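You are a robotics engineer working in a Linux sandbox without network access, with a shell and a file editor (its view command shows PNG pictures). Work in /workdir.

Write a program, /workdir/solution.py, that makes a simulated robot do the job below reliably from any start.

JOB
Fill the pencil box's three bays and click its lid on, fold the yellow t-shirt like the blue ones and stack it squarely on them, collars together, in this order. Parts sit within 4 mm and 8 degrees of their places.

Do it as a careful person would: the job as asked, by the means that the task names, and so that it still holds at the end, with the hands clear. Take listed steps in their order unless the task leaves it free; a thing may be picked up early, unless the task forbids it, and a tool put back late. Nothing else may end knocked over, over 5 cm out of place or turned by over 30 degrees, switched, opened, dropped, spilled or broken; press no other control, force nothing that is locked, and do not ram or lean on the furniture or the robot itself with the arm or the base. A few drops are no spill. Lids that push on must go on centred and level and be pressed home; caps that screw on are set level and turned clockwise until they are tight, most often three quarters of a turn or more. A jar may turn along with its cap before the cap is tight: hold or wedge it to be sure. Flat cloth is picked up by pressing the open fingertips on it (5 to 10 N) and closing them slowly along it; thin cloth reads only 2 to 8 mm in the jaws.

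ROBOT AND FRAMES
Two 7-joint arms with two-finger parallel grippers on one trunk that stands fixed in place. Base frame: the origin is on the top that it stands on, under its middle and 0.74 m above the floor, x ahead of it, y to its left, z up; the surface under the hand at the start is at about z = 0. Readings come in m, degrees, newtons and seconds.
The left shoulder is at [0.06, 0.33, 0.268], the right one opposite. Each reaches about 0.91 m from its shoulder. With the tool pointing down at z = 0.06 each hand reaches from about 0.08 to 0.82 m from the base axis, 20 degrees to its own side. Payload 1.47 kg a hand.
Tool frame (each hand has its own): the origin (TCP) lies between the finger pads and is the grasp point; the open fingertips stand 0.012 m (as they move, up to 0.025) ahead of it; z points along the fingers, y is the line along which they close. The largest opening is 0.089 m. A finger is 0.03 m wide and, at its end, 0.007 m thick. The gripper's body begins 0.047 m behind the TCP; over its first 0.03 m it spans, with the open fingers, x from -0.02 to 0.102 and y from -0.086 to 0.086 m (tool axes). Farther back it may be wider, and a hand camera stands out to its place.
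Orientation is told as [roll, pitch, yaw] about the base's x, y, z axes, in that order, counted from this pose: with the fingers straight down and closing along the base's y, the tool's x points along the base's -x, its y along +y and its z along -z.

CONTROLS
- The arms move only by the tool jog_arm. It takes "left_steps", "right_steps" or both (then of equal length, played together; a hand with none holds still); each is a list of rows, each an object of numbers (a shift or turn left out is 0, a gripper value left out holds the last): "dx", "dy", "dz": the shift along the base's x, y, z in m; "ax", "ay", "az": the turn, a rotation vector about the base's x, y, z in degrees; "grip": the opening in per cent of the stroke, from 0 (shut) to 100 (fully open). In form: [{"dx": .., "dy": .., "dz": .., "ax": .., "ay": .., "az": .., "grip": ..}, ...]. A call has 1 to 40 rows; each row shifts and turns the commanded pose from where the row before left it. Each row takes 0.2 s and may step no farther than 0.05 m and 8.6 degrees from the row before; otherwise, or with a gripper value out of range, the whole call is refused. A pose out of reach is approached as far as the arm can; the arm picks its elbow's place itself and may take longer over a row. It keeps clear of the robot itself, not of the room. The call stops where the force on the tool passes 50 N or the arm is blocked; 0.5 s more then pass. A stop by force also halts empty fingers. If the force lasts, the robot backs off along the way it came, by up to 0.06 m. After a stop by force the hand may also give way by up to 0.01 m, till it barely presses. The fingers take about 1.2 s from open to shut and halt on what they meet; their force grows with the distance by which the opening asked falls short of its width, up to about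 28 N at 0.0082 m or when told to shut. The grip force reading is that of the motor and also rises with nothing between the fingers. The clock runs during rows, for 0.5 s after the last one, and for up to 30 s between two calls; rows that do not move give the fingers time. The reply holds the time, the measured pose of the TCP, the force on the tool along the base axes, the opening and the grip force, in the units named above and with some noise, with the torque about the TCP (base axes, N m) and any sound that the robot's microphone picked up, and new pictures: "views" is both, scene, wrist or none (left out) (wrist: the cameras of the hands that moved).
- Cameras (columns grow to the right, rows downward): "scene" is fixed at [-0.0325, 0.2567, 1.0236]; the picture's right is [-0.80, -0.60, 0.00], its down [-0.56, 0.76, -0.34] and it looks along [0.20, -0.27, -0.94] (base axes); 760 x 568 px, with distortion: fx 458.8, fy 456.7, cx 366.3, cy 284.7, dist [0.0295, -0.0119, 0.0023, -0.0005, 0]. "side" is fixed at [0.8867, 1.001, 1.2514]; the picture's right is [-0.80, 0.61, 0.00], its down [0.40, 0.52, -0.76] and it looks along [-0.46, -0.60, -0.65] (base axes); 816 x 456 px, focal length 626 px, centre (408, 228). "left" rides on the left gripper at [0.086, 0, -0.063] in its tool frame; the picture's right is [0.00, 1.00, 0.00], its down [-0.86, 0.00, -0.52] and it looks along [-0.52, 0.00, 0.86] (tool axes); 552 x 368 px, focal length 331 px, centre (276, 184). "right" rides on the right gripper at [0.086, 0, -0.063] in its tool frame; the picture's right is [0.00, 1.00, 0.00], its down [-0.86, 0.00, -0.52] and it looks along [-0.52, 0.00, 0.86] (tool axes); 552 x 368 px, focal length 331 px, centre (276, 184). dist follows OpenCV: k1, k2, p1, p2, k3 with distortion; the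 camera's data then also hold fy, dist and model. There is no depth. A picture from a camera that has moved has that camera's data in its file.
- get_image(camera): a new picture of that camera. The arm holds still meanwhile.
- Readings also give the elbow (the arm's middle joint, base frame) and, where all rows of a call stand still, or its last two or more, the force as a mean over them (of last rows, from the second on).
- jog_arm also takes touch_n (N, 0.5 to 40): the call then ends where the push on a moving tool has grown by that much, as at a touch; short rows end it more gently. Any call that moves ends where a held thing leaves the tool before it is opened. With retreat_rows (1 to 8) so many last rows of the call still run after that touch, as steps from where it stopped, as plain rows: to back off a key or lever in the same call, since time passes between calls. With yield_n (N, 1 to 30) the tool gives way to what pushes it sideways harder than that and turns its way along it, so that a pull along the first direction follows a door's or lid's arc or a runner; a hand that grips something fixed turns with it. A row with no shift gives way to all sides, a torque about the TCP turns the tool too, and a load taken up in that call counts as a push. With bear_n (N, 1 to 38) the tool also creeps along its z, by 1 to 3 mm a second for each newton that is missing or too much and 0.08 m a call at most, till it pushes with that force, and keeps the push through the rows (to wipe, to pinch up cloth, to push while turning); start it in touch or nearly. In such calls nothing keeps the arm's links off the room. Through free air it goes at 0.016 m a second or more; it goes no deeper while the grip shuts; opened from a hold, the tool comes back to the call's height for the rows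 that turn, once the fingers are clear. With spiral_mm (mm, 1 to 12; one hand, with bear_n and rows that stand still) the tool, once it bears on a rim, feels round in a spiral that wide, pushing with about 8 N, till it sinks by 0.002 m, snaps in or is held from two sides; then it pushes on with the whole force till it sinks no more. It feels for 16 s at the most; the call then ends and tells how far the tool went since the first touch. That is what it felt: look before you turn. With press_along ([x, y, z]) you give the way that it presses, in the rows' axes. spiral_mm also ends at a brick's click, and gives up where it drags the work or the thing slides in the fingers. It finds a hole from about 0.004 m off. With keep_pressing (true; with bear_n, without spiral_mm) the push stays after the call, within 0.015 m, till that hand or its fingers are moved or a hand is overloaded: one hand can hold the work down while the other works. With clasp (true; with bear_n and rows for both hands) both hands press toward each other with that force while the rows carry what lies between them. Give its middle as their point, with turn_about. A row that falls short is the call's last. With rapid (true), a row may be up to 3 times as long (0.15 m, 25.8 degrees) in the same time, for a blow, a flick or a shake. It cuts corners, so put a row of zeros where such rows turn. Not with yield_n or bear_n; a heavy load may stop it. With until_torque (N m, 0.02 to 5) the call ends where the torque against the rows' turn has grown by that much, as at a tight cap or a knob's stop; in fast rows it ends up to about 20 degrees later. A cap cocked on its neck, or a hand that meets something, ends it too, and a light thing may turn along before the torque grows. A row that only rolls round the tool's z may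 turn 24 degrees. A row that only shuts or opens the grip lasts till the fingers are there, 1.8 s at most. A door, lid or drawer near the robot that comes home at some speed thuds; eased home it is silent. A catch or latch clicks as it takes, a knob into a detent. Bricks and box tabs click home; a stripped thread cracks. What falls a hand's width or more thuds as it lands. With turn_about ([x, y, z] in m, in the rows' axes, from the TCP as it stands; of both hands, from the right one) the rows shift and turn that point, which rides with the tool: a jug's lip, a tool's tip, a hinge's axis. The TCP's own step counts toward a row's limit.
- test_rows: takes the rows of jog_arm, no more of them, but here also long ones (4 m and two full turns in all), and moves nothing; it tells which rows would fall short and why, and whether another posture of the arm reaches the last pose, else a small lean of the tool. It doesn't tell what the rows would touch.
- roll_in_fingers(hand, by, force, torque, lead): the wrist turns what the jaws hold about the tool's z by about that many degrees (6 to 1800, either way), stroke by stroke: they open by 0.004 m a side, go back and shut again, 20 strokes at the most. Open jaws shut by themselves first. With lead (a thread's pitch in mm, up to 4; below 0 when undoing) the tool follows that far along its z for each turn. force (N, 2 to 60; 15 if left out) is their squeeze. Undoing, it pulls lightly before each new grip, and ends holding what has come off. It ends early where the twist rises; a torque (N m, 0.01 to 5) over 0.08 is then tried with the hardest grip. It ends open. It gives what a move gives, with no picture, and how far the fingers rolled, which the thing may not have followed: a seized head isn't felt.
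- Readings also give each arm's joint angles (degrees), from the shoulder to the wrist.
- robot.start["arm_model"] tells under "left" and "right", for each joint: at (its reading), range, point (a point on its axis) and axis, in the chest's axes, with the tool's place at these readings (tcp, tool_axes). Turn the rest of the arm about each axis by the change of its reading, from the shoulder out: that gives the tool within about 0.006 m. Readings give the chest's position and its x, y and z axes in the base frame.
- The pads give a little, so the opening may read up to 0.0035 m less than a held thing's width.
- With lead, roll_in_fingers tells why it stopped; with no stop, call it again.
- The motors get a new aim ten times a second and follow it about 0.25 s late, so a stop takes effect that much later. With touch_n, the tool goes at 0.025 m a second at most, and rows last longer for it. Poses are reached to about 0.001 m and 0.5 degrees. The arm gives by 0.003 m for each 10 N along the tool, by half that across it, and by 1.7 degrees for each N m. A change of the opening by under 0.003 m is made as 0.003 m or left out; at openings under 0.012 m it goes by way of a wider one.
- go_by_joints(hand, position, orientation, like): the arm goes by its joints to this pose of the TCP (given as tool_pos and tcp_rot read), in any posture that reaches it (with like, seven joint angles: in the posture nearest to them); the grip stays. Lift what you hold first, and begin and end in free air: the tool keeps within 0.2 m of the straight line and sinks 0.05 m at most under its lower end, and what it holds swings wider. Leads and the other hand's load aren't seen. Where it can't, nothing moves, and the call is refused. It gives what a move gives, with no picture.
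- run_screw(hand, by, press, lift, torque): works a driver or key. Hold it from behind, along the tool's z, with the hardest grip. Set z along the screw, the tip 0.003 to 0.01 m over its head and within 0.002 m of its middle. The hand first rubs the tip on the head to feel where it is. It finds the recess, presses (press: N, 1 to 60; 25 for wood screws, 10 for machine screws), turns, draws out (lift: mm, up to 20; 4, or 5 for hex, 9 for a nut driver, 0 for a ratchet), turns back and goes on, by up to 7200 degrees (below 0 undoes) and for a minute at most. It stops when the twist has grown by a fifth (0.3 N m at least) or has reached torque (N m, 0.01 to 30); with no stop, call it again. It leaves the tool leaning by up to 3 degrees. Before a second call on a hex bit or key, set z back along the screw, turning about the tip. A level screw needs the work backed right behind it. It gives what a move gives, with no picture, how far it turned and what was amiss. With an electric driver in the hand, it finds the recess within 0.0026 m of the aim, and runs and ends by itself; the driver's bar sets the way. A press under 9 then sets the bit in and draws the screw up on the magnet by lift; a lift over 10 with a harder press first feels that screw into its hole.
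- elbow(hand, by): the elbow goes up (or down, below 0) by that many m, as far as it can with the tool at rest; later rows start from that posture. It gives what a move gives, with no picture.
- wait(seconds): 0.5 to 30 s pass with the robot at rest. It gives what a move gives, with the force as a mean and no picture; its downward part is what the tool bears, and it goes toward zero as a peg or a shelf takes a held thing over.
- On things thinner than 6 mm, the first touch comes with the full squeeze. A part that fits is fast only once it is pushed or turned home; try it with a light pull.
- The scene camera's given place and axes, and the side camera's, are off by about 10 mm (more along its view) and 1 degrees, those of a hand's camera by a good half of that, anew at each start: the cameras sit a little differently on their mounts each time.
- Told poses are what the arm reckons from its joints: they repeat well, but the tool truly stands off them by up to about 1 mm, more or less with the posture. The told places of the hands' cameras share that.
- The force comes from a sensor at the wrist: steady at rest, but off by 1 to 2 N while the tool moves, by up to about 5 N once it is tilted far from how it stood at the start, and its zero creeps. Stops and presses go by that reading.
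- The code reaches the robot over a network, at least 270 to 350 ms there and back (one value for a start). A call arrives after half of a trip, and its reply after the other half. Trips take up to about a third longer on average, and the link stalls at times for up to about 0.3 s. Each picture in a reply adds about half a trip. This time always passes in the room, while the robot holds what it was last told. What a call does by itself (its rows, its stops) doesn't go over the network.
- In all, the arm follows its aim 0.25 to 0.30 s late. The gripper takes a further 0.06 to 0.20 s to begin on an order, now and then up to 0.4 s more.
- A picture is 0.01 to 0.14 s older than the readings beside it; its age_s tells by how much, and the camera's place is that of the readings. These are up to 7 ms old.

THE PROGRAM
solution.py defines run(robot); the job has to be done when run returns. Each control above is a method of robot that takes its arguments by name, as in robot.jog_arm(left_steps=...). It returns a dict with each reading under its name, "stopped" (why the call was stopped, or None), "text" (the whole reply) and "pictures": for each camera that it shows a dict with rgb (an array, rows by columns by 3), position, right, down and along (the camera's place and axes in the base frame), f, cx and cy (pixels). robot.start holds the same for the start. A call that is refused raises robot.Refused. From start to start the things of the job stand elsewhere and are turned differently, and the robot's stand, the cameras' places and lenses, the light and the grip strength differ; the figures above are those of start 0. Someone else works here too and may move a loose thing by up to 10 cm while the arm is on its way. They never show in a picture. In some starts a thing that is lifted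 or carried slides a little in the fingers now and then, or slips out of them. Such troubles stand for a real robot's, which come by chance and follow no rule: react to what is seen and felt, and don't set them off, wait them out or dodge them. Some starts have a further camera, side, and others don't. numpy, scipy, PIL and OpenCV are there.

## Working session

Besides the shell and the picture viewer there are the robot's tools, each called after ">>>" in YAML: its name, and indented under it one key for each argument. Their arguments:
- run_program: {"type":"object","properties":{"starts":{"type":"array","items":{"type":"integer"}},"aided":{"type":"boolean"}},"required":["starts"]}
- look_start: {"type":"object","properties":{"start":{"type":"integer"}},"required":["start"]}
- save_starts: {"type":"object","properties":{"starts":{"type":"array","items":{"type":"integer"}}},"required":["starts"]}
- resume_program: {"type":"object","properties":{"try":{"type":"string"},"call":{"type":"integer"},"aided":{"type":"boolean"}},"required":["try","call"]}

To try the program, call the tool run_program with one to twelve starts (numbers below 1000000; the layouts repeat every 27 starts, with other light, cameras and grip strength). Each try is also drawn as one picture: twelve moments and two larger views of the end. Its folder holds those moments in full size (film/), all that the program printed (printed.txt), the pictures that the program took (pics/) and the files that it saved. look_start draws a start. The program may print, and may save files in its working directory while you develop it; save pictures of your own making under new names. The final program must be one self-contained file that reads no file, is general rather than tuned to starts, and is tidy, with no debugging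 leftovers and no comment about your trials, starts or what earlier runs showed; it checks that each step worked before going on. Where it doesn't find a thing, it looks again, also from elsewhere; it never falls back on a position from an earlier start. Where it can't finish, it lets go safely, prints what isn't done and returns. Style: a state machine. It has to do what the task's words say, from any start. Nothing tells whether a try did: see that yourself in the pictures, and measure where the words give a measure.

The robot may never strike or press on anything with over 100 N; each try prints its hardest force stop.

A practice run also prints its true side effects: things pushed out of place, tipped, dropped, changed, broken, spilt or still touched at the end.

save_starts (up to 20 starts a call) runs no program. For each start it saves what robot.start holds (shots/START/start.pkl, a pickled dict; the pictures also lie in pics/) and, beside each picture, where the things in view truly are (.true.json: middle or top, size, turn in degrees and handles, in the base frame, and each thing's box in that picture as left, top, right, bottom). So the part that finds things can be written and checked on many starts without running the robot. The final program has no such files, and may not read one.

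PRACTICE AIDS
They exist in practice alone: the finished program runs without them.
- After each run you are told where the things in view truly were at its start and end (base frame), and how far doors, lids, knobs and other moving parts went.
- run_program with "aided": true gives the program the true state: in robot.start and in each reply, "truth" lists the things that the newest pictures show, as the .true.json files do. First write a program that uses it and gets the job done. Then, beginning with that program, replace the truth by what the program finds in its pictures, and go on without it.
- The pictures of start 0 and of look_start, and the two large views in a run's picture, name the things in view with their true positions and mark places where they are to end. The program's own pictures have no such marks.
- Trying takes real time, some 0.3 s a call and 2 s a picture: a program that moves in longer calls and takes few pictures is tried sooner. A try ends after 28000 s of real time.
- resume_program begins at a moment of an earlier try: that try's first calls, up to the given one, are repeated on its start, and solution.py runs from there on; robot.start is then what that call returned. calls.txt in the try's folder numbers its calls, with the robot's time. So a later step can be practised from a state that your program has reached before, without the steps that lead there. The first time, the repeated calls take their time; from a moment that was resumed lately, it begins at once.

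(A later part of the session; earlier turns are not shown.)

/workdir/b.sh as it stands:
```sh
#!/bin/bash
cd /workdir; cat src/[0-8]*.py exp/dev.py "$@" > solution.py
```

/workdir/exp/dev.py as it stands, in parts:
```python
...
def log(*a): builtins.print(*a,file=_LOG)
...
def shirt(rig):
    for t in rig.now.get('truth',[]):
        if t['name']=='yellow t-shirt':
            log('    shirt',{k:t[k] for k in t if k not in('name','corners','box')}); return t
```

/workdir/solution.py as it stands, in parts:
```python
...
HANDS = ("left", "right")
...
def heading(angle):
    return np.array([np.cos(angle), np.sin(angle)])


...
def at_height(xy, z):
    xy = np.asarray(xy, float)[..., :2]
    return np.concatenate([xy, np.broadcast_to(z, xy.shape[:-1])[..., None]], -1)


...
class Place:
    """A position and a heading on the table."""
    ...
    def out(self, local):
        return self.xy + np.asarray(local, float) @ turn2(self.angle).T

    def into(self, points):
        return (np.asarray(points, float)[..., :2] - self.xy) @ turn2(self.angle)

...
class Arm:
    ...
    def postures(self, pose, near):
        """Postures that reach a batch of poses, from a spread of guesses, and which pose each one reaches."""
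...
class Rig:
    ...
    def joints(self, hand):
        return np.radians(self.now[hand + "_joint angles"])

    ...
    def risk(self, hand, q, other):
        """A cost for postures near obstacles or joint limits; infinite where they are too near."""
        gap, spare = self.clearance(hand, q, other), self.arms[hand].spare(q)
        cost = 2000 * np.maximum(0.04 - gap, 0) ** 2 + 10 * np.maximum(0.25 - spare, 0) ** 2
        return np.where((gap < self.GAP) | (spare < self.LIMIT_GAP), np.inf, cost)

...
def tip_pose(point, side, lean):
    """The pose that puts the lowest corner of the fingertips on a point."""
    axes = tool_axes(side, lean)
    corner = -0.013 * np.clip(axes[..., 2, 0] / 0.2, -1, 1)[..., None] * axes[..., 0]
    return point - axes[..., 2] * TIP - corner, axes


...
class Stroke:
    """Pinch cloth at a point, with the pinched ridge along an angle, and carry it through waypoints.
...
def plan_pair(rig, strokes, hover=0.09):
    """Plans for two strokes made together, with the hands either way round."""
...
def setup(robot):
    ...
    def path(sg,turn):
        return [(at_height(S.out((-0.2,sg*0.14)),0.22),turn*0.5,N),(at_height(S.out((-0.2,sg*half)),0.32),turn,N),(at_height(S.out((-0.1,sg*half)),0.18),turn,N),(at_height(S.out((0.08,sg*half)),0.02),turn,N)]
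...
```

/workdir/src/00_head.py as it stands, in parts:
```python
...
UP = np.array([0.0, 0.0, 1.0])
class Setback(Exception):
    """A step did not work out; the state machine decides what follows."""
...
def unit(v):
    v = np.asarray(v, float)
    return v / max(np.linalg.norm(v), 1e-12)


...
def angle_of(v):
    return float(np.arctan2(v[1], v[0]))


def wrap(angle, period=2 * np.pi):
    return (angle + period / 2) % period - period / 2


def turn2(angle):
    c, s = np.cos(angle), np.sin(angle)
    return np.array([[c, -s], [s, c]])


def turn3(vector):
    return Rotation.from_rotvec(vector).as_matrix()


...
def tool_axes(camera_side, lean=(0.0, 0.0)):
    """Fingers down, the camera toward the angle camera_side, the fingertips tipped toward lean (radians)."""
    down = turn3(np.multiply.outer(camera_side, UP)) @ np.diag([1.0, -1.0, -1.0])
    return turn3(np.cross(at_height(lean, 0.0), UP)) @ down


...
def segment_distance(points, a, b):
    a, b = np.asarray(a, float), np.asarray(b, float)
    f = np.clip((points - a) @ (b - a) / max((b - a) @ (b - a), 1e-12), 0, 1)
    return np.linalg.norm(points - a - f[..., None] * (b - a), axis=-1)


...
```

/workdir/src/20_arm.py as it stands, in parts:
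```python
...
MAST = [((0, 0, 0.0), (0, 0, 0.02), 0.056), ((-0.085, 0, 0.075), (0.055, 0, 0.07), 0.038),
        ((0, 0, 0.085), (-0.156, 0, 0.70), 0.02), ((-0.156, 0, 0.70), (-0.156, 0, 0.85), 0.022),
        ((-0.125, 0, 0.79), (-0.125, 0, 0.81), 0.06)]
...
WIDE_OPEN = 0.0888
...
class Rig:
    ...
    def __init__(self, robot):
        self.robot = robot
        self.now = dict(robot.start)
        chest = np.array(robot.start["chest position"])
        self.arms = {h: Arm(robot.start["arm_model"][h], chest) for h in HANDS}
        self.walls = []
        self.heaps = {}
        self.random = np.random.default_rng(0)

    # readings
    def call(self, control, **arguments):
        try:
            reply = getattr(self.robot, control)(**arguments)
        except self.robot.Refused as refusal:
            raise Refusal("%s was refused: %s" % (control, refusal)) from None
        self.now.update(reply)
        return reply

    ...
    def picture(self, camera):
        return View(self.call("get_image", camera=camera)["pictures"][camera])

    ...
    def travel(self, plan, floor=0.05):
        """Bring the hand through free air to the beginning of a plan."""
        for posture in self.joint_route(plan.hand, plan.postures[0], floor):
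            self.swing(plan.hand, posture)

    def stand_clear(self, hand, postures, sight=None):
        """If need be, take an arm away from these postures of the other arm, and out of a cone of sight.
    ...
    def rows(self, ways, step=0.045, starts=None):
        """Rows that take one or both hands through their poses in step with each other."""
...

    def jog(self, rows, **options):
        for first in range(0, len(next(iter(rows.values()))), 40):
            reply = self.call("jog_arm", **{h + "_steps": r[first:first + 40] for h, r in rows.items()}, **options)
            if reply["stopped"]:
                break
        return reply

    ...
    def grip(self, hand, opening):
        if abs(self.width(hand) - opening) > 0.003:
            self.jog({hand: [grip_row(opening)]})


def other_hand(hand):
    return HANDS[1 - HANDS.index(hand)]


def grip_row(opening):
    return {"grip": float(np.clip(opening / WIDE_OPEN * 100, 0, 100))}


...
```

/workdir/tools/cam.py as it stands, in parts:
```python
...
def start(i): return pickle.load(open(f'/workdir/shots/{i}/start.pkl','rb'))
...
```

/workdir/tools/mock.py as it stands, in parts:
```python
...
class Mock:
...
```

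View /workdir/view/a.png

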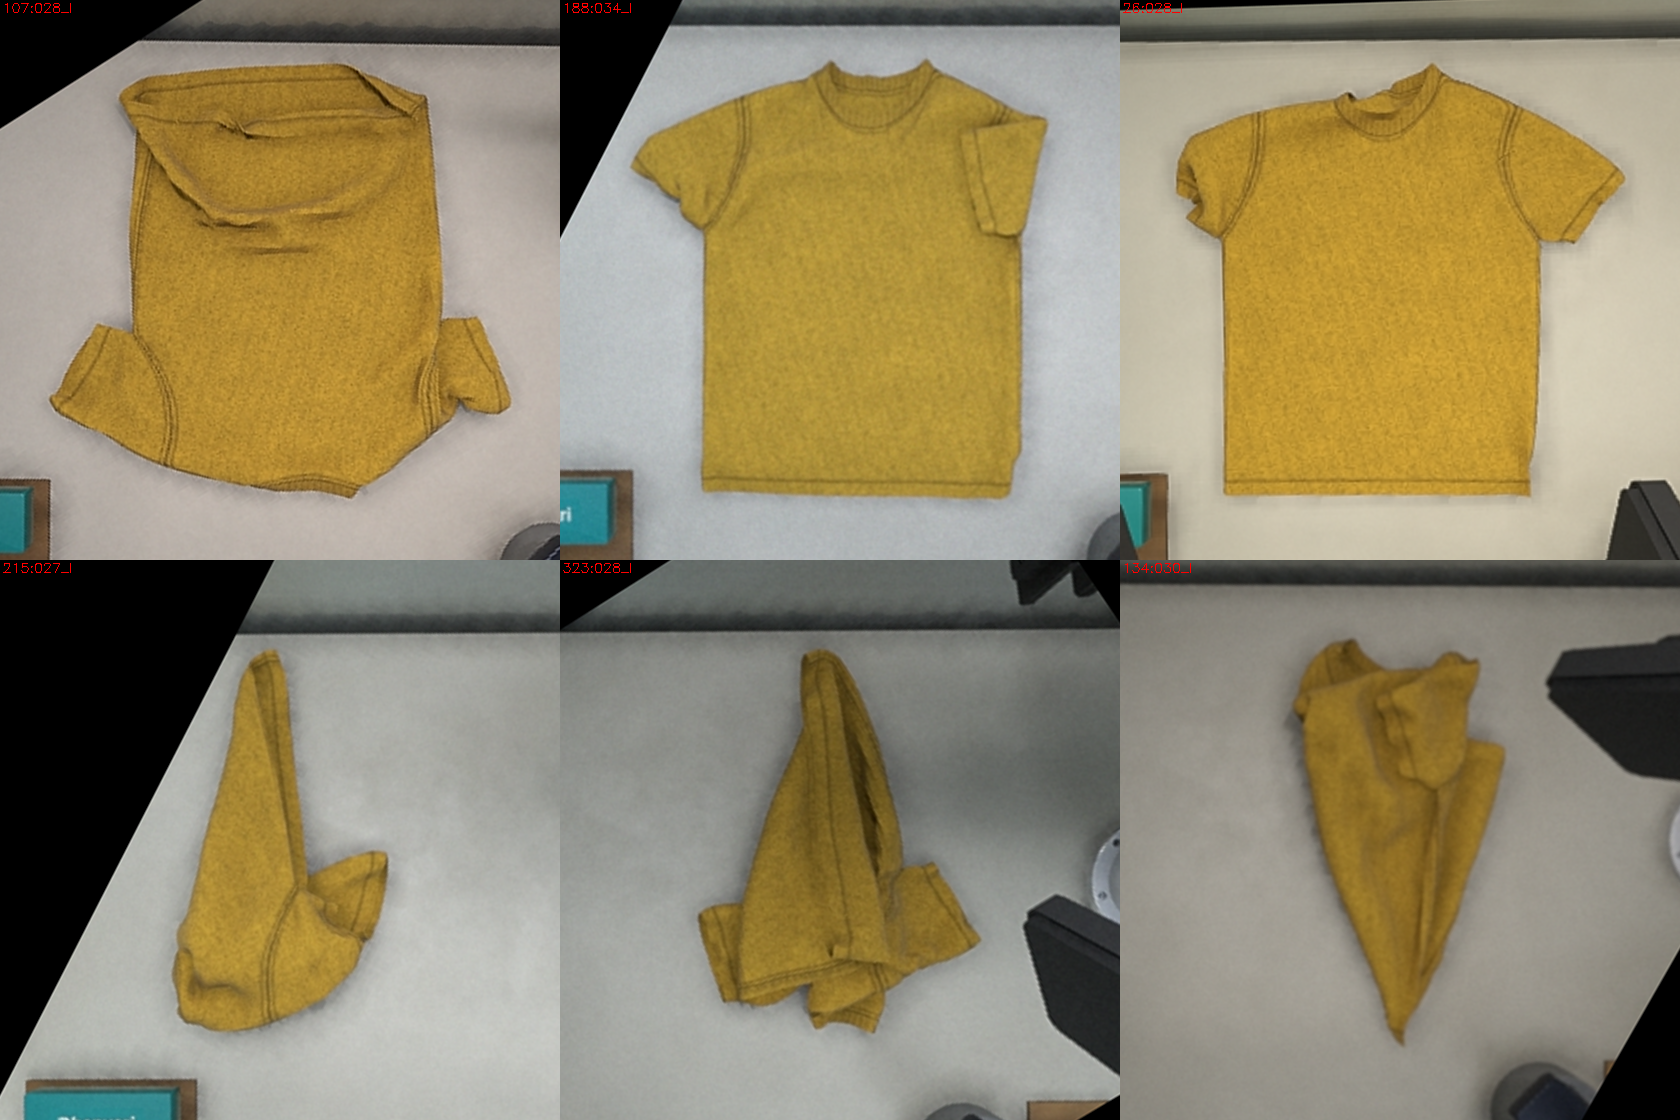

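View /workdir/view/b.png

```text
The path /workdir/view/b.png does not exist. Please provide a valid path.
```

```bash
cd /workdir && ls runs | head -12; ls runs/004_start1/pics/*.png runs/005*/pics/*.png | tr '\n' ' ' | cut -c1-1500; SEL='slice(0,3)' COLS=3 python3 tools/looks.py view/a.png 560 0.16 004 1
```

```text
003_start13
004_start1
005_start13
005_start17
005_start7
005_start8
006_start1
006_start10
006_start15
006_start18
006_start19
006_start2
runs/004_start1/pics/000_left.png runs/004_start1/pics/000_right.png runs/004_start1/pics/000_scene.png runs/004_start1/pics/000_side.png runs/004_start1/pics/002_left.png runs/004_start1/pics/004_left.png runs/004_start1/pics/005_left.png runs/004_start1/pics/006_left.png runs/004_start1/pics/010_left.png runs/004_start1/pics/011_left.png runs/004_start1/pics/013_left.png runs/004_start1/pics/013_scene.png runs/004_start1/pics/014_side.png runs/005_start13/pics/000_left.png runs/005_start13/pics/000_right.png runs/005_start13/pics/000_scene.png runs/005_start13/pics/000_side.png runs/005_start17/pics/000_left.png runs/005_start17/pics/000_right.png runs/005_start17/pics/000_scene.png runs/005_start17/pics/000_side.png runs/005_start7/pics/000_left.png runs/005_start7/pics/000_right.png runs/005_start7/pics/000_scene.png runs/005_start7/pics/000_side.png runs/005_start7/pics/007_left.png runs/005_start7/pics/007_scene.png runs/005_start7/pics/008_side.png runs/005_start7/pics/010_left.png runs/005_start7/pics/010_scene.png runs/005_start7/pics/011_side.png runs/005_start7/pics/013_left.png runs/005_start7/pics/013_scene.png runs/005_start7/pics/014_side.png runs/005_start8/pics/000_left.png runs/005_start8/pics/000_right.png runs/005_start8/pics/000_scene.png runs/005_start8/pics/000_side.png 
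```

View /workdir/view/a.png

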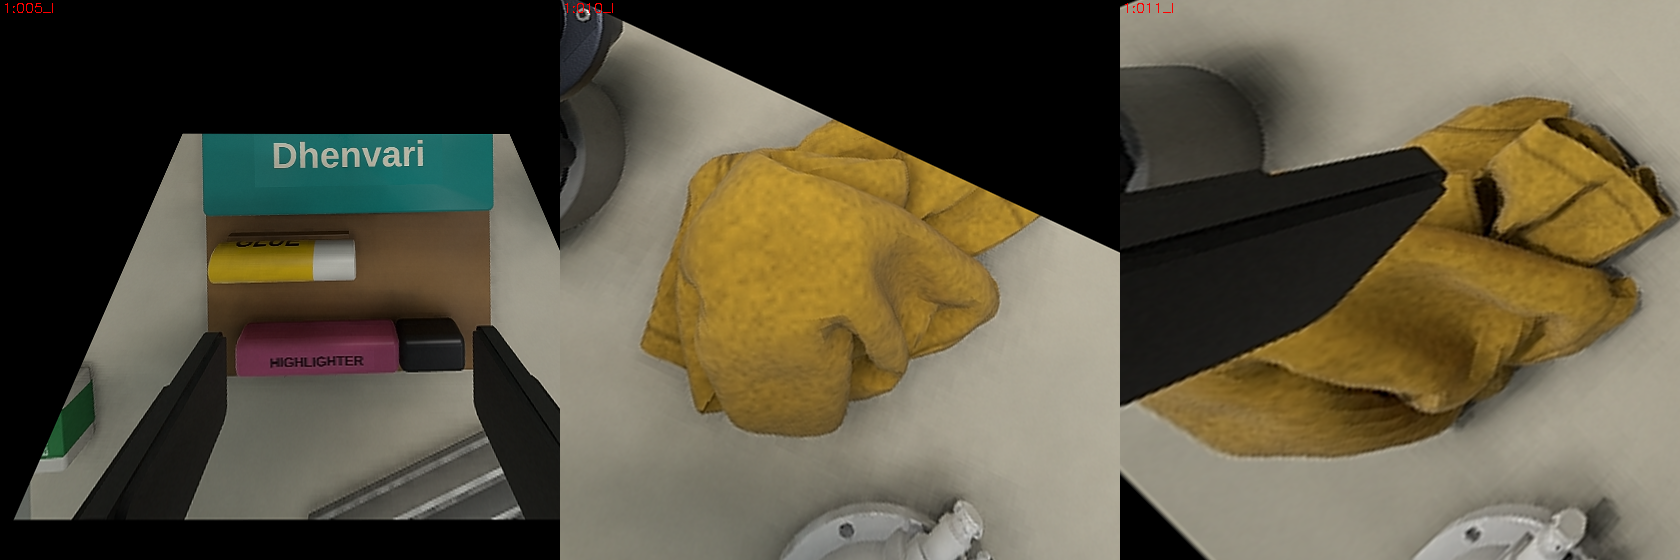

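```bash
cd /workdir && cat > /tmp/reach.py <<'E'
import runpy,os,sys,numpy as np
os.environ['START']=sys.argv[1]
sys.path.insert(0,'/workdir/tools')
from mock import Mock
G=runpy.run_path('/workdir/solution.py'); globals().update({k:v for k,v in G.items() if not k.startswith('__')})
rig,T,th=setup(Mock(int(sys.argv[1]),G))
print('base',T.into(np.zeros(2)),[T.into(rig.arms[h].shoulder) for h in HANDS])
us=np.arange(0.1,0.86,0.05); vs=np.arange(0.5,-0.06,-0.05)
for z in (0.01,0.44):
  print('z',z,'  u=',us.round(2))
  for v in vs:
    line='%5.2f '%v
    for hand in HANDS:
      for u in us:
        best='  .'
        for L in (0,20,40,60,80):
            dirs=np.radians(np.arange(0,360,45)) if L else np.zeros(1)
            d,s=(g.ravel() for g in np.meshgrid(dirs,np.radians([0,90,180,270])))
            pose=tip_pose(at_height(T.out((u,v)),z),s+T.angle,(heading(d+T.angle)*np.radians(L)).T)
            q,w=rig.arms[hand].postures(pose,rig.joints(hand))
            if len(q) and rig.risk(hand,q,None).min()<1.0: best='%3d'%L; break
        line+=best
      line+='  |'
    print(line)
E
python3 /tmp/reach.py 1
```

```text
base [0.18950462 0.09525483] [array([ 0.38042345, -0.18051681]), array([-0.08626703,  0.28617366])]
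z 0.01   u= [0.1  0.15 0.2  0.25 0.3  0.35 0.4  0.45 0.5  0.55 0.6  0.65 0.7  0.75
 0.8  0.85]
 0.50  40 40  . 60  . 40 40 40 40 40 40 40 40 40 40 40  |  . 40 40 40 40 40 40 40 40 40 40  .  .  .  .  .  |
 0.45  20 20 20 20 20 20 20 20 20 20 20 20 20 20 20 20  | 20 20 20 20 20 20 20 20 20 20 20 20 40  .  .  .  |
 0.40   0  0  0  0  0  0  0  0  0  0  0  0  0  0  0 20  | 20  0  0  0  0  0  0  0  0  0  0 20 20 40  .  .  |
 0.35   0  0  0  0  0  0  0  0  0  0  0  0  0  0  0  0  | 20  0  0  0  0  0  0  0  0  0  0 20 20 40  .  .  |
 0.30   0 20 20  0  0  0  0  0  0  0  0  0  0  0  0  0  | 20  0  0  0  0  0  0  0  0  0  0 20 20 40 60  .  |
 0.25   0 20 20 20  0  0  0  0  0  0  0  0  0  0  0  0  | 20  0  0 20  0  0  0  0  0  0  0 20 20 40 60  .  |
 0.20  20 20 60  . 60  0  0  0  0  0  0  0  0  0  0  0  | 20 20 60  . 60 20  0  0  0  0  0 20 20 40  .  .  |
 0.15  20  .  .  . 60 20  0  0  0  0  0  0  0  0  0  0  | 40  .  .  . 60 20  0  0  0  0  0 20 40  .  .  .  |
 0.10  60  .  .  . 40  0  0  0  0  0  0  0  0  0  0  0  |  .  .  .  . 40 20 20 20  0 20 20 20 40  .  .  .  |
 0.05  60  .  .  . 20  0  0  0  0  0  0  0  0  0  0  0  |  .  .  .  . 20 20 20 20 20 20 20 20 40  .  .  .  |
 0.00  40 60  . 20 20 20 20 20 20  0  0  0  0  0  0  0  | 40 60 40 20 20  0  0  0  0 20 20 40 40  .  .  .  |
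-0.05   0  0 20 20 20 40 40 20 20 20  0  0  0  0  0  0  |  0  0  0  0  0  0  0  0  0 20 20 40  .  .  .  .  |
z 0.44   u= [0.1  0.15 0.2  0.25 0.3  0.35 0.4  0.45 0.5  0.55 0.6  0.65 0.7  0.75
 0.8  0.85]
 0.50  40 40 60 60 60 40 40 40 40 40 40 40 40 60 60 60  | 40 40 40 40 40 40 40 40 40 60 60 60 60 80  .  .  |
 0.45  40 40 40 40 20 20 20 20 20 20 40 40 40 40 40 60  | 20 20 20 20 20 20 20 20 20 40 40 60 60 80  .  .  |
 0.40  20 20 20 20 40 20 20 20 20 20 20 20 40 40 40 40  |  0  0  0  0  0  0  0 20 20 20 40 40 60 60 80  .  |
 0.35  20 20 20 40 20 20  0  0  0 20 20 20 20 20 40 40  |  0  0  0  0  0  0  0  0 20 20 40 40 60 60 80  .  |
 0.30  20 20 20 40 20 20  0  0  0  0  0 20 20 20 20 40  |  0  0  0  0  0 20 20  0 20 20 40 40 40 60 80  .  |
 0.25   0 20 20 40 20 20  0  0  0  0  0  0  0 20 20 20  |  0  0  0 20 40 20 20 20 20 20 40 40 40 60 80  .  |
 0.20   0 20 40  . 60 40  0  0  0  0  0  0  0  0 20 20  |  0  0 40 80 60 40 20 20 40 20 40 60 60 60 80  .  |
 0.15   0  0 40  . 80 20  0  0  0  0  0  0  0  0  0 20  |  0  0 40  .  . 40 20 40 20 40 40 60 60 80  .  .  |
 0.10   0  0  0 20 20  0  0  0  0  0  0  0  0  0  0 20  |  0  0  0 20 20 20 20 20 40 40 40 60 60 80  .  .  |
 0.05   0  0  0  0  0  0  0  0  0  0  0  0  0  0  0  0  |  0  0  0  0 20 20 20 20 20 40 40 60 60 80  .  .  |
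 0.00   0  0  0  0  0  0  0  0  0  0  0  0  0  0  0  0  |  0  0  0  0  0  0 20 20 20 40 40 60 60 80  .  .  |
-0.05   0  0  0  0  0  0  0  0  0  0  0  0  0  0  0  0  |  0  0  0  0  0 20 20 20 40 40 40 60 80  .  .  .  |
```

```bash
cd /workdir && cat > tools/env.py <<'E'
import runpy,os,sys,time,numpy as np
os.environ.setdefault('START','1'); os.environ['OMP_NUM_THREADS']='1'
sys.path.insert(0,'/workdir/tools')
from mock import Mock
import cam
exec(open('/workdir/solution.py').read())
def world(i):
    global START
    START=i
    return setup(Mock(i%27,globals()))
def show(plans):
    return plans and [(p.hand[0],round(float(p.cost),1),[int(np.degrees(np.arccos(min(1,-a[2,2])))) for _,a in p.poses[2:-1]]) for p in plans]
E
cat > /tmp/scan.py <<'E'
exec(open('/workdir/tools/env.py').read())
rig,T,th=world(1)
N=(0,0)
for ang in eval(sys.argv[1]):
  for cu,cv in [(u,v) for u in (0.48,0.53,0.58) for v in (0.25,0.29)]:
    S=Place(T.out((cu,cv)),T.angle+np.radians(ang))
    st=[Stroke(S.out((0.12,y)),S.angle,[(at_height(S.out((x,y)),z),0,N) for x,z in ((-0.1,0.25),(-0.24,0.44),(-0.02,0.23),(0.195,0.01))],0.6) for y in (0.13,-0.13)]
    t=time.time(); p=plan_pair(rig,st,0.06)
    print(ang,cu,cv,show(p),'%.1f'%(time.time()-t),flush=True)
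E
(python3 /tmp/scan.py "(15,0,-20,-40)" > /tmp/o1 & python3 /tmp/scan.py "(195,180,160,140)" > /tmp/o2; wait); cat /tmp/o1 /tmp/o2
```

```text
15 0.48 0.25 [('r', 0.3, [0, 0, 0, 0, 20]), ('l', 0.3, [0, 0, 20, 0, 0])] 1.0
15 0.48 0.29 [('r', 1.7, [35, 0, 0, 20, 40]), ('l', 1.4, [0, 20, 39, 20, 20])] 0.9
15 0.53 0.25 [('r', 0.5, [0, 0, 20, 20, 20]), ('l', 0.3, [0, 0, 20, 0, 0])] 0.9
15 0.53 0.29 [('r', 3.7, [35, 20, 20, 20, 58]), ('l', 0.5, [0, 0, 20, 0, 0])] 0.9
15 0.58 0.25 [('r', 1.0, [20, 0, 20, 20, 39]), ('l', 0.2, [0, 0, 0, 0, 0])] 0.9
15 0.58 0.29 [('r', 2.9, [35, 20, 20, 20, 58]), ('l', 0.2, [0, 0, 0, 0, 0])] 0.9
0 0.48 0.25 [('r', 0.3, [0, 0, 0, 0, 20]), ('l', 5.1, [0, 20, 74, 40, 20])] 0.8
0 0.48 0.29 None 1.4
0 0.53 0.25 [('r', 0.9, [20, 0, 0, 20, 39]), ('l', 1.8, [0, 20, 58, 20, 0])] 0.9
0 0.53 0.29 None 1.5
0 0.58 0.25 [('r', 1.6, [20, 0, 0, 20, 58]), ('l', 0.4, [0, 0, 20, 0, 0])] 0.9
0 0.58 0.29 [('r', 2.1, [34, 20, 20, 20, 58]), ('l', 0.8, [0, 20, 39, 20, 0])] 0.9
-20 0.48 0.25 None 1.4
-20 0.48 0.29 None 1.4
-20 0.53 0.25 None 1.4
-20 0.53 0.29 [('l', 1.6, [0, 20, 39, 20, 0]), ('r', 7.1, [34, 39, 58, 39, 39])] 1.8
-20 0.58 0.25 None 1.7
-20 0.58 0.29 None 1.8
-40 0.48 0.25 [('l', 2.2, [0, 0, 58, 20, 0]), ('r', 8.8, [48, 39, 20, 58, 58])] 2.1
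-40 0.48 0.29 None 1.4
-40 0.53 0.25 [('r', 1.7, [20, 20, 39, 20, 39]), ('l', 3.1, [0, 20, 58, 39, 20])] 1.1
-40 0.53 0.29 None 1.4
-40 0.58 0.25 [('r', 1.2, [20, 20, 20, 20, 39]), ('l', 2.5, [0, 20, 58, 20, 20])] 0.8
-40 0.58 0.29 None 1.4
195 0.48 0.25 [('r', 1.4, [0, 20, 58, 20, 0]), ('l', 0.9, [0, 0, 0, 0, 20])] 1.1
195 0.48 0.29 [('r', 1.4, [0, 20, 58, 20, 0]), ('l', 1.3, [0, 0, 20, 0, 39])] 1.0
195 0.53 0.25 [('r', 1.4, [0, 20, 58, 20, 0]), ('l', 0.4, [0, 0, 20, 0, 20])] 1.1
195 0.53 0.29 None 1.5
195 0.58 0.25 [('r', 2.2, [0, 20, 75, 20, 0]), ('l', 0.4, [0, 0, 20, 0, 0])] 0.9
195 0.58 0.29 None 1.4
180 0.48 0.25 None 1.6
180 0.48 0.29 None 1.5
180 0.53 0.25 [('r', 2.1, [0, 20, 74, 20, 0]), ('l', 0.8, [0, 0, 0, 0, 20])] 1.0
180 0.53 0.29 [('r', 2.2, [0, 20, 75, 20, 20]), ('l', 0.8, [0, 0, 0, 0, 20])] 1.0
180 0.58 0.25 None 1.3
180 0.58 0.29 None 1.4
160 0.48 0.25 None 1.5
160 0.48 0.29 [('r', 6.0, [20, 39, 58, 39, 39]), ('l', 4.3, [34, 34, 20, 39, 39])] 1.2
160 0.53 0.25 None 1.5
160 0.53 0.29 None 2.1
160 0.58 0.25 None 1.7
160 0.58 0.29 None 1.5
140 0.48 0.25 None 1.3
140 0.48 0.29 None 1.4
140 0.53 0.25 [('r', 3.2, [20, 20, 58, 20, 20]), ('l', 1.4, [20, 20, 20, 40, 40])] 1.3
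140 0.53 0.29 None 1.5
140 0.58 0.25 None 1.4
140 0.58 0.29 None 1.4
```

```bash
cd /workdir && cat > src/10_view.py <<'E'


# ---------------------------------------------------------------- pictures

# The hand camera in the tool frame: its place, and its right, down and along axes as columns.
CAMERA_PLACE = np.array([0.086, 0.0, -0.063])
CAMERA_AXES = np.array([[0.0, -0.856, -0.517], [1.0, 0.0, 0.0], [0.0, -0.517, 0.856]])


def picture_margin(pixels):
    """How far pixels of a hand camera lie inside the picture and away from the open fingers."""
    across, row = np.abs(pixels[..., 0] - 276), pixels[..., 1]
    fingers = np.maximum(np.maximum(105 - across, 235 - row), across - 175 - (row - 235))
    return np.minimum(np.minimum(276 - across, 184 - np.abs(row - 184)), fingers)


class View:
    """A picture and the camera that took it. mounting corrects the camera's told turn and place."""

    def __init__(self, picture, mounting=np.zeros(6)):
        self.picture, self.rgb = picture, picture["rgb"]
        told = np.array([picture["right"], picture["down"], picture["along"]], float).T
        self.axes = told @ turn3(mounting[:3])
        self.position = np.array(picture["position"]) + told @ mounting[3:]
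        self.focal = np.array([picture["f"], picture.get("fy", picture["f"])])
        self.centre = np.array([picture["cx"], picture["cy"]]) - 0.5
        self.lens = np.array(picture.get("dist", np.zeros(5)), float)
        self.size = np.array(self.rgb.shape[1::-1])

    def project(self, points):
        local = (np.asarray(points, float) - self.position) @ self.axes
        x, y = np.moveaxis(local[..., :2] / np.maximum(local[..., 2:], 1e-3), -1, 0)
        k1, k2, p1, p2, k3 = self.lens
        r2 = np.minimum(x * x + y * y, 1.5)
        gain = 1 + r2 * (k1 + r2 * (k2 + r2 * k3)) + np.clip(2 * (p1 * y + p2 * x), -0.1, 0.1)
        return np.stack([x * gain + p2 * r2, y * gain + p1 * r2], -1) * self.focal + self.centre

    def rays(self, pixels):
        flat = ((np.asarray(pixels, float) - self.centre) / self.focal).reshape(-1, 1, 2)
        flat = cv2.undistortPoints(flat, np.eye(3), self.lens).reshape(np.shape(pixels))
        return at_height(flat, 1.0) @ self.axes.T

    def on_plane(self, pixels, z=0.0):
        rays = self.rays(pixels)
        return (self.position + rays * (z - self.position[2]) / np.minimum(rays[..., 2:], -1e-3))[..., :2]

    def sample(self, image, points):
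        """The image's values at a 2-D array of points in the room; zero outside the picture."""
        pixels = np.clip(self.project(points), -9, 9999).astype(np.float32)
        return cv2.remap(image, pixels[..., 0], pixels[..., 1], cv2.INTER_LINEAR)
E
cat > src/22_look.py <<'E'


# ---------------------------------------------------------------- looking

def hidden_share(eyes, points, arms):
    """For each eye, the share of the points that the mast or an arm's column hides."""
    steps = np.linspace(0.02, 0.9, 24)[:, None, None, None]
    probes = points[None] + (eyes[:, None] - points[None]) * steps
    posts = MAST + [(arm.shoulder * [1, 1, 0], arm.shoulder, 0.07) for arm in arms.values()]
    return np.any([(segment_distance(probes, a, b) < radius).any(0) for a, b, radius in posts], 0).mean(1)


def plan_look(rig, hand, points, distance, slant=(0.0, 0.0), side=None):
    """A pose from which the hand's camera sees the points, near the wished distance, slant and camera side."""
    middle = (points.min(0) + points.max(0)) / 2
    offsets = np.array([[0.0, 0.0]] + [heading(a) * size for size in (0.18, 0.4) for a in np.radians(np.arange(0, 360, 45))])
    ways = at_height(offsets + slant, 1.0)
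    ways /= np.linalg.norm(ways, axis=1, keepdims=True)
    way_cost = 4 * (offsets ** 2).sum(1) + 10 * hidden_share(middle + ways * distance, points, rig.arms)
    way, scale, roll = (g.ravel() for g in np.meshgrid(np.arange(len(ways)), [1.0, 1.12, 0.9], np.radians(np.arange(0, 360, 30))))
    roll = roll + (side or 0.0)
    eyes = middle + ways[way] * distance * scale[:, None]
    axes = tool_axes(roll, -ways[way, :2]) @ turn3([0, np.radians(27), 0])
    local = np.einsum("nab,nka->nkb", axes @ CAMERA_AXES, points[None] - eyes[:, None])
    margin = picture_margin(local[..., :2] / local[..., 2:] * 331 + [276, 184])
    cost = way_cost[way] + 2 * np.abs(scale - 1) + np.maximum(12 - margin, 0).max(1) / 12
    if side is not None:
        cost += np.abs(wrap(roll - side))
    for batch in np.split(np.argsort(cost), [40, 140, 320]):
        plan = rig.plan(hand, (eyes[batch] - axes[batch] @ CAMERA_PLACE, axes[batch], cost[batch], roll[batch]))
        if plan and plan.cost < cost[batch[-1]] + 1.5:
            break
    return plan


def look(rig, points, distance, hands=HANDS, **wishes):
    """Take a picture of the points with the hand that sees them best."""
    points = np.asarray(points, float)
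    plans = [plan for plan in (plan_look(rig, hand, points, distance, **wishes) for hand in hands) if plan]
    if not plans:
        raise Setback("no hand can look there")
    plan = min(plans, key=lambda p: p.cost)
    position, axes = plan.poses[0]
    middle = (points.min(0) + points.max(0)) / 2
    sight = position + axes @ CAMERA_PLACE, middle, np.linalg.norm(points - middle, axis=1).max() + 0.03
    rig.stand_clear(other_hand(plan.hand), plan.postures, sight)
    rig.travel(plan)
    rig.grip(plan.hand, WIDE_OPEN)
    return rig.picture(plan.hand)
E
python3 - <<'E'
import re
p='/workdir/src/20_arm.py'; s=open(p).read()
s=s.replace('''        return View(self.call("get_image", camera=camera)["pictures"][camera])''','''        return View(self.call("get_image", camera=camera)["pictures"][camera], self.mountings.get(camera, np.zeros(6)))''')
s=s.replace('''        self.heaps = {}
''','''        self.heaps = {}
        self.mountings = {}
''')
s=s.replace('''    def jog(self, rows, **options):
        for first in range(0, len(next(iter(rows.values()))), 40):
            reply = self.call("jog_arm", **{h + "_steps": r[first:first + 40] for h, r in rows.items()}, **options)
''','''    def jog(self, rows, most=40, **options):
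        count = len(next(iter(rows.values())))
        for part in np.array_split(np.arange(count), np.ceil(count / most)):
            reply = self.call("jog_arm", **{h + "_steps": r[part[0]:part[-1] + 1] for h, r in rows.items()}, **options)
''')
open(p,'w').write(s)
E
python3 - <<'E'
import sys; sys.path.insert(0,'/workdir/tools')
from cam import *
from scipy.spatial.transform import Rotation
for i in (0,1,5,12):
  s=start(i)
  for h in('left','right'):
    R=Rotation.from_euler('xyz',s[h+'_tcp_rot'],degrees=True).as_matrix()@np.diag([-1,1,-1]); p=s['pictures'][h]
    print(i,h,(R.T@(np.array(p['position'])-s[h+'_tool_pos'])).round(4),(R.T@p['along']).round(3),(R.T@p['right']).round(3),p['f'],p['cx'],p['cy'])
print(p.keys(),p['position'],p['along'])
E
```

```text
0 left [ 0.0867 -0.0005 -0.0636] [-0.519  0.     0.855] [0.001 1.    0.   ] 330.8 276.0 184.0
0 right [ 0.0872  0.0008 -0.0633] [-0.519 -0.     0.855] [0. 1. 0.] 330.8 276.0 184.0
1 left [ 0.0854 -0.001  -0.0637] [-0.518  0.     0.856] [-0.  1. -0.] 330.8 276.0 184.0
1 right [ 0.0867 -0.0012 -0.0644] [-0.518  0.001  0.855] [ 0.001  1.    -0.   ] 330.8 276.0 184.0
5 left [ 0.0857  0.0009 -0.0635] [-0.516 -0.001  0.857] [0.001 1.    0.002] 330.8 276.0 184.0
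5 right [ 0.0837  0.0003 -0.0622] [-0.517 -0.002  0.856] [0.    1.    0.002] 330.8 276.0 184.0
12 left [ 0.086   0.0014 -0.0637] [-0.517 -0.     0.856] [0.    1.    0.001] 330.8 276.0 184.0
12 right [ 0.085   0.0006 -0.064 ] [-0.517 -0.     0.856] [0. 1. 0.] 330.8 276.0 184.0
dict_keys(['position', 'right', 'down', 'along', 'f', 'cx', 'cy', 'age_s', 'rgb']) [0.3778 0.013  0.3944] [ 5.174e-01 -2.000e-04 -8.558e-01]
```

```bash
cd /workdir && cat > exp/cl.py <<'E'

MOCK='START' in os.environ
N=(0,0)
def ring(xy,r,z=0.0): return at_height(xy+(heading(np.radians(np.arange(0,360,45)))*r).T,z)
def see(rig,pts,d,**k):
    v=look(rig,pts,d,**k); return v,shirt(rig)
def yellow_points(v,z=0.005):
    rgb=cv2.GaussianBlur(v.rgb.astype(np.float32),(0,0),0.8)
    m=(rgb[...,2]<0.55*rgb[...,0])&(rgb[...,1]>0.66*rgb[...,0])&(rgb[...,0]>60)
    n,lab,st,cen=cv2.connectedComponentsWithStats(m.astype(np.uint8))
    vv,uu=np.nonzero(lab==1+np.argmax(st[1:,4]))
    return v.on_plane(np.stack([uu,vv],1),z)
def frame_of(s):
    c=np.array(s['own_corners'])[:,:2]; mid=(c[0]+c[1])/2
    a=angle_of(c[1]-c[0])+np.pi/2
    if heading(a)@(np.array(s['centre'][:2])-mid)<0: a+=np.pi
    return Place(mid,a)   # x toward the collar
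def arc(F,p,q,lean,apex=0.75,end=0.012):
    p=np.array(p,float); q=np.array(q,float); d=np.linalg.norm(p-q)/2; out=unit(F.out(p)-F.out(q))
    return [(at_height(F.out(p+(q-p)*f),0.012+(end-0.012)*f+d*apex*h),0,out*lean*f) for f,h in ((0.2,0.65),(0.5,1),(0.8,0.6),(1,0))]
def one(rig,stroke,hover=0.07,hands=HANDS):
    ps=[p for p in (stroke.plan(rig,h,hover=hover) for h in hands) if p]
    return ps and [min(ps,key=lambda p:p.cost)]
def perform(rig,plans,opening=0.035,mode='pos',depth=-0.0005,shut=0.0,pics=(),release=None,step=0.048):
    if not plans or not all(plans): raise Setback('no plan')
    log('plans',[(p.hand[0],round(float(p.cost),1),[int(np.degrees(np.arccos(min(1,-a[2,2])))) for _,a in p.poses[2:-1]]) for p in plans],mode)
    rig.stand_clear(other_hand(plans[0].hand),plans[0].postures[:1] if len(plans)>1 else plans[0].postures)
    for p in plans:
        rig.travel(p); log('   posture off',np.degrees(np.abs(rig.joints(p.hand)-p.postures[0]).max()).round())
    both=lambda rows:{p.hand:[dict(r) for r in rows] for p in plans}
    def join(*parts): return {p.hand:sum((x[p.hand] for x in parts),[]) for p in plans}
    rig.jog(both([grip_row(opening)]))
    closing=both([grip_row(o) for o in np.linspace(opening,shut,3)[1:]] if shut<opening else [{}])
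    if mode=='bear': depth+=0.003
    rig.jog(rig.rows({p.hand:[(p.poses[1][0]+UP*(depth+d),p.poses[1][1]) for d in (0.014,0.004,0)] for p in plans}))
    if mode=='bear': rig.jog(join(both([{},{}]),closing),bear_n=7,press_along=[0,0,-1])
    else: rig.jog(closing)
    first=2
    for k in pics:
        rig.jog(rig.rows({p.hand:p.poses[first:k+4] for p in plans},step),most=16); first=k+4
        if 'side' in rig.robot.start['pictures'] or 1:
            try: rig.call('get_image',camera='side')
            except Setback: pass
    rig.jog(rig.rows({p.hand:p.poses[first:-1] for p in plans},step),most=16)
    rig.jog(join(both([grip_row(release or opening)]),rig.rows({p.hand:p.poses[-1:] for p in plans},0.04)))
def guarded(f):
    def run(robot):
        try: f(robot)
        except Exception:
            import traceback; log(traceback.format_exc())
    return run
E
cat > exp/e5.py <<'E'
BASE=9
def late(rig,T,k):
    hf,tr=[('collar2','fold'),('hem2','foldflip'),('collar1','open'),('hem1','openflip')][k%4]
    log('variant',k,hf,tr)
    S=Place(T.out((0.3,0.27)),T.angle+np.pi/2)
    v,s=see(rig,at_height(S.out([(x,y) for x in(-.23,.23) for y in(-.12,.12)]),0),0.45)
    F=Place(S.out((-0.2,0)),S.angle)
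    P=F.into(yellow_points(v,0.01)) if not MOCK else np.array([[0,-.08],[.42,.08]])
    lo,hi=np.percentile(P,[0.5,99.5],axis=0); F=Place(F.out((lo[0],(lo[1]+hi[1])/2)),F.angle); w=(hi[1]-lo[1])/2; log('strip',lo,hi)
    ys=(w-0.025,0.025-w) if hf[-1]=='2' else (0,)
    if hf[0]=='c': st=[Stroke(F.out((0.37,y)),F.angle,arc(F,(0.37,y),(0.045,y),0.9,0.55,0.025),0.6) for y in ys]
    else: st=[Stroke(F.out((0.02,y)),F.angle,arc(F,(0.02,y),(0.385,y),0.9,0.55,0.03),0.6) for y in ys]
    perform(rig,plan_pair(rig,st) if len(st)>1 else one(rig,st[0]),0.035,'bear',0.004)
    c=F.out((0.11 if hf[0]=='c' else 0.32,0))
    v,s=see(rig,ring(c,0.17),0.4)
    G=Place(c,F.angle+(0 if hf[0]=='c' else np.pi))  # x toward the fold
    P=G.into(yellow_points(v,0.015)) if not MOCK else np.array([[-.11,-.08],[.11,.08]])
    lo,hi=np.percentile(P,[0.5,99.5],axis=0); G=Place(G.out((lo+hi)/2),G.angle); log('packet',hi-lo); h=(hi-lo)[0]/2
    if tr[0]=='o': G=Place(G.xy,G.angle+np.pi)
    p=G.out((h-(0.032 if tr[0]=='f' else 0.05),0))
    d=-1 if 'flip' in tr else 1
    D=Place(S.xy,G.angle)
    way=[(at_height(G.out((-0.03,0)),0.15),0,N)]+[(at_height(D.out((x*d,0)),z),0,N) for x,z in ((-0.14,0.23),(-0.1,0.17),(0.08,0.015))]
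    perform(rig,one(rig,Stroke(p,G.angle+np.pi/2,way,0.0)),0.05,'bear',0.01,pics=(1,),release=0.06)
    see(rig,ring(S.xy,0.17),0.4)
@guarded
def run(robot):
    rig,T,th=setup(robot)
    if START%27==26: return late(rig,T,START//27 if MOCK else int(os.path.basename(os.getcwd())[:3]))
    k=[1,2,4,7,5,6,0,3,8,9,10,15].index(START%27)
    W=Place(T.out((T.into(np.zeros(2))[0]-0.19,0)),T.angle)
    s=th['yellow t-shirt']; c=np.array(s['centre'][:2])
    rig.heaps['shirt']=(at_height(c,0),at_height(c,0.03),0.085)
    hand=HANDS[k%2]
    for n,(d,sl,sd) in enumerate(((0.42,(0,0),0),(0.3,(0.3,0),2.1),(0.3,(-0.3,0),-2.1))):
        look(rig,ring(T.out((0,-0.06)),0.16 if n else 0.22),d,hands=[hand],slant=sl,side=T.angle+sd)
    b=th['pencil box']; B=Place(b['centre'],np.radians(b['yaw']))
    look(rig,ring(B.xy,0.05),0.19,hands=[hand],side=B.angle+np.pi/2)
    v,_=see(rig,ring(c,0.13),0.38,hands=['left'])
    rot=np.radians([0,-50][k//3%2]); to=W.out((0.5,0.28)); via=W.out((0.5,0.1))
    opening,shut,z=[(0.088,0.088,0.015),(0.088,0.03,0.02),(0.06,0.0,0.03)][k%3]
    log('S0',opening,shut,z,rot)
    st=Stroke(c,T.angle+0.35,[(at_height(via,z),0,N),(at_height(to,z),rot,N)],1.5)
    p=one(rig,st,0.15,['left'])
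    if p: p[0].poses[2]=(p[0].poses[1][0]+UP*z,p[0].poses[1][1])
    perform(rig,p,opening,'pos',z,shut,step=0.03)
    rig.heaps['shirt']=(at_height(to,0),at_height(to,0.03),0.085)
    v,s2=see(rig,ring(to,0.14),0.36)
    if MOCK: s2=dict(centre=to,own_corners=[(np.array(p[:2])-c)@turn2(rot).T+to for p in s['own_corners']])
    s=s2; c=np.array(s['centre'][:2])
    P2,P3=(np.array(s['own_corners'][i][:2]) for i in (2,3))
    H=Place(c,angle_of(P3-P2))
    P2=H.out(H.into(P2)+(0,-0.03)); P3=H.out(H.into(P3)+(0.0,0.012))
    S=Place(W.out((0.53,0.25)),W.angle+np.radians(195)); half=0.205
    turn=wrap(S.angle-np.pi/2-H.angle); log('turn',turn)
    def path(p,sg,turn):
        top=S.out((-0.12,sg*half))
        return [(at_height((p+top)/2,0.22),turn*0.5,N),(at_height(top,0.32),turn,N),(at_height(S.out((-0.03,sg*half)),0.18),turn,N),(at_height(S.out((0.14,sg*half)),0.02),turn,N)]
    perform(rig,plan_pair(rig,[Stroke(P2,H.angle+0.3+np.pi/2,path(P2,1,turn-0.3),0.9),Stroke(P3,H.angle+0.8+np.pi/2,path(P3,-1,turn-0.8),0.9)],0.13),0.04,'pos',0.001)
    del rig.heaps['shirt']
    v,s=see(rig,at_height(S.out([(-.15,-.17),(-.15,.17),(.15,-.25),(.15,.25)]),0),0.5)
    if MOCK: s=dict(own_corners=S.out([(-0.12,-0.152),(-0.12,0.152),(0.14,-0.22),(0.14,0.22)]),centre=S.xy)
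    F=frame_of(s); mode=['pos','bear'][k%2]
    ridge=[0,np.pi/2][k//2%2]; log('S2',ridge,mode)
    strokes=[]
    for c in np.array(s['own_corners'])[:2,:2]:
        y=F.into(c)[1]; y-=np.sign(y)*(0.012 if ridge else 0.022); x0=0.022 if ridge else 0.012; turn=wrap(S.angle-F.angle)
        way=[(at_height(S.out((x,y)),z),turn,N) for x,z in ((0.05,0.25),(0.25,0.47),(0.2,0.39),(-0.1,0.11),(-0.195,0.008))]
        strokes.append(Stroke(F.out((x0,y)),F.angle+ridge,way))
    perform(rig,plan_pair(rig,strokes,0.06),0.035,mode)
    outline=at_height(S.out([(-.23,-.17),(-.23,.17),(.12,-.26),(.12,.26),(.23,.1),(.23,-.1)]),0)
    v,s=see(rig,outline,0.55)
    if MOCK: s=dict(own_corners=S.out([(-0.21,-0.152),(-0.21,0.152),(0.11,-0.248),(0.11,0.248)]),centre=S.xy)
    F=frame_of(s); C=F.into(np.array(s['own_corners'])); log('corners',C.round(3).tolist())
    for sg in (1,-1):
        for part in ('sleeve','hem'):
            P=F.into(yellow_points(v)) if not MOCK else np.repeat(C,2,0)
            if part=='sleeve':
                P=P[P[:,0]>0.22]; e=(P[:,1]*sg).max(); p=P[P[:,1]*sg>e-0.045].mean(0)
            else:
                e=P[np.argmax(P@[-0.7,sg*0.7])]; p=e+(0.02,-sg*0.022)
            q=(p[0],sg*0.185-p[1]); log('fold',part,p,q)
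            perform(rig,one(rig,Stroke(F.out(p),F.angle+[0,np.pi/2][k//6],arc(F,p,q,0.8),0.3)),0.035 if part=='sleeve' else 0.028,mode)
            v,s=see(rig,outline,0.52)
        break
E
./b.sh exp/cl.py exp/e5.py; (python3 tools/mock.py 1 2 4 7 5 6 26 53 >/tmp/o1 2>&1 & python3 tools/mock.py 0 3 8 9 10 15 80 107 > /tmp/o2 2>&1; wait); cat /tmp/o1 /tmp/o2 | grep -E '=====|plans|Setback|Error|in run|in late' | cut -c1-120
```

```text
===== 1
plans [('l', 1.4, [20, 0, 0])] pos
plans [('r', 1.1, [0, 0, 39, 39, 20]), ('l', 1.2, [20, 20, 0, 0, 20])] pos
plans [('r', 0.6, [0, 0, 20, 20, 0, 20]), ('l', 0.3, [0, 0, 20, 0, 0, 0])] pos
plans [('l', 0.8, [20, 9, 20, 20, 20])] pos
plans [('l', 0.3, [0, 9, 22, 22, 22])] pos
===== 2
plans [('l', 0.7, [20, 20, 20])] pos
plans [('r', 1.2, [0, 0, 40, 40, 20]), ('l', 3.2, [34, 20, 0, 20, 39])] pos
plans [('r', 0.6, [0, 0, 20, 20, 0, 20]), ('l', 0.2, [0, 0, 0, 0, 0, 0])] bear
plans [('l', 1.1, [20, 20, 22, 22, 22])] bear
plans [('l', 0.3, [0, 9, 22, 22, 22])] bear
===== 4
plans [('l', 0.7, [19, 0, 0])] pos
plans [('r', 1.1, [0, 0, 39, 39, 20]), ('l', 2.2, [20, 20, 0, 0, 20])] pos
plans [('r', 1.0, [0, 0, 20, 20, 0, 20]), ('l', 0.2, [0, 0, 0, 0, 0, 0])] pos
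plans [('l', 0.8, [20, 20, 22, 22, 22])] pos
plans [('l', 0.3, [0, 9, 22, 22, 22])] pos
===== 7
plans [('l', 0.6, [0, 0, 0])] pos
plans [('r', 0.8, [0, 0, 39, 19, 19]), ('l', 0.3, [0, 0, 0, 0, 19])] pos
plans [('r', 1.3, [0, 20, 39, 20, 0, 20]), ('l', 0.2, [0, 0, 0, 0, 0, 0])] bear
plans [('l', 1.6, [34, 20, 22, 22, 22])] bear
plans [('l', 0.2, [0, 9, 22, 22, 22])] bear
===== 5
plans [('l', 1.2, [34, 20, 0])] pos
plans [('r', 0.9, [0, 0, 39, 20, 20]), ('l', 0.3, [0, 0, 0, 0, 20])] pos
plans [('r', 0.8, [0, 0, 20, 20, 20, 39]), ('l', 0.1, [0, 0, 0, 0, 0, 0])] pos
plans [('l', 1.8, [34, 20, 22, 22, 22])] pos
plans [('l', 0.3, [0, 9, 22, 22, 22])] pos
===== 6
plans [('l', 2.3, [20, 0, 0])] pos
plans [('r', 0.8, [0, 0, 40, 20, 20]), ('l', 0.2, [0, 0, 0, 0, 20])] pos
plans [('r', 0.5, [0, 0, 20, 20, 0, 20]), ('l', 0.3, [0, 0, 20, 0, 0, 0])] bear
plans [('l', 0.8, [20, 9, 20, 20, 20])] bear
plans [('l', 0.3, [0, 9, 22, 22, 22])] bear
===== 26
plans [('l', 0.8, [20, 20, 25, 25, 39]), ('r', 10.7, [48, 58, 58, 58, 39])] bear
plans [('r', 0.1, [0, 0, 0, 0, 0])] bear
===== 53
  File "/workdir/solution.py", line 732, in run
  File "/workdir/solution.py", line 764, in run
  File "/workdir/solution.py", line 748, in late
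    if not plans or not all(plans): raise Setback('no plan')
<run_path>.Setback: no plan
===== 0
  File "/workdir/solution.py", line 732, in run
  File "/workdir/solution.py", line 781, in run
    if not plans or not all(plans): raise Setback('no plan')
<run_path>.Setback: no plan
===== 3
  File "/workdir/solution.py", line 732, in run
  File "/workdir/solution.py", line 781, in run
    if not plans or not all(plans): raise Setback('no plan')
<run_path>.Setback: no plan
===== 8
plans [('l', 2.5, [34, 20, 20])] pos
plans [('r', 1.6, [20, 0, 40, 40, 20]), ('l', 1.5, [34, 34, 0, 0, 20])] pos
plans [('r', 0.8, [0, 0, 20, 20, 0, 20]), ('l', 0.1, [0, 0, 0, 0, 0, 0])] pos
plans [('l', 1.5, [35, 20, 22, 36, 36])] pos
plans [('l', 0.2, [0, 9, 22, 36, 45])] pos
===== 9
plans [('l', 1.8, [34, 19, 0])] pos
plans [('r', 0.8, [0, 20, 39, 19, 19]), ('l', 0.2, [0, 0, 0, 0, 20])] pos
plans [('r', 0.6, [0, 0, 20, 20, 0, 20]), ('l', 0.3, [0, 0, 20, 0, 0, 0])] bear
plans [('l', 0.7, [20, 20, 22, 36, 36])] bear
plans [('l', 0.3, [0, 9, 22, 36, 45])] bear
===== 10
plans [('l', 1.1, [20, 20, 0])] pos
plans [('r', 0.8, [0, 20, 39, 19, 0]), ('l', 0.2, [0, 0, 0, 0, 19])] pos
plans [('r', 1.0, [0, 0, 39, 20, 0, 20]), ('l', 0.2, [0, 0, 0, 0, 0, 0])] pos
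plans [('l', 1.1, [20, 20, 22, 36, 36])] pos
plans [('l', 0.2, [0, 9, 22, 36, 45])] pos
===== 15
plans [('l', 0.9, [20, 20, 0])] pos
plans [('r', 0.8, [0, 20, 39, 20, 0]), ('l', 0.2, [0, 0, 0, 0, 19])] pos
plans [('r', 0.6, [0, 0, 20, 0, 0, 20]), ('l', 0.4, [0, 0, 20, 0, 0, 0])] bear
plans [('l', 0.5, [19, 9, 19, 36, 36])] bear
plans [('l', 0.2, [0, 9, 22, 36, 45])] bear
===== 80
plans [('r', 0.5, [20, 10, 20, 41, 41])] bear
plans [('l', 0.0, [0, 0, 0, 0, 0])] bear
===== 107
plans [('r', 1.4, [0, 10, 10, 10, 20])] bear
  File "/workdir/solution.py", line 732, in run
  File "/workdir/solution.py", line 764, in run
  File "/workdir/solution.py", line 759, in late
    if not plans or not all(plans): raise Setback('no plan')
<run_path>.Setback: no plan
```

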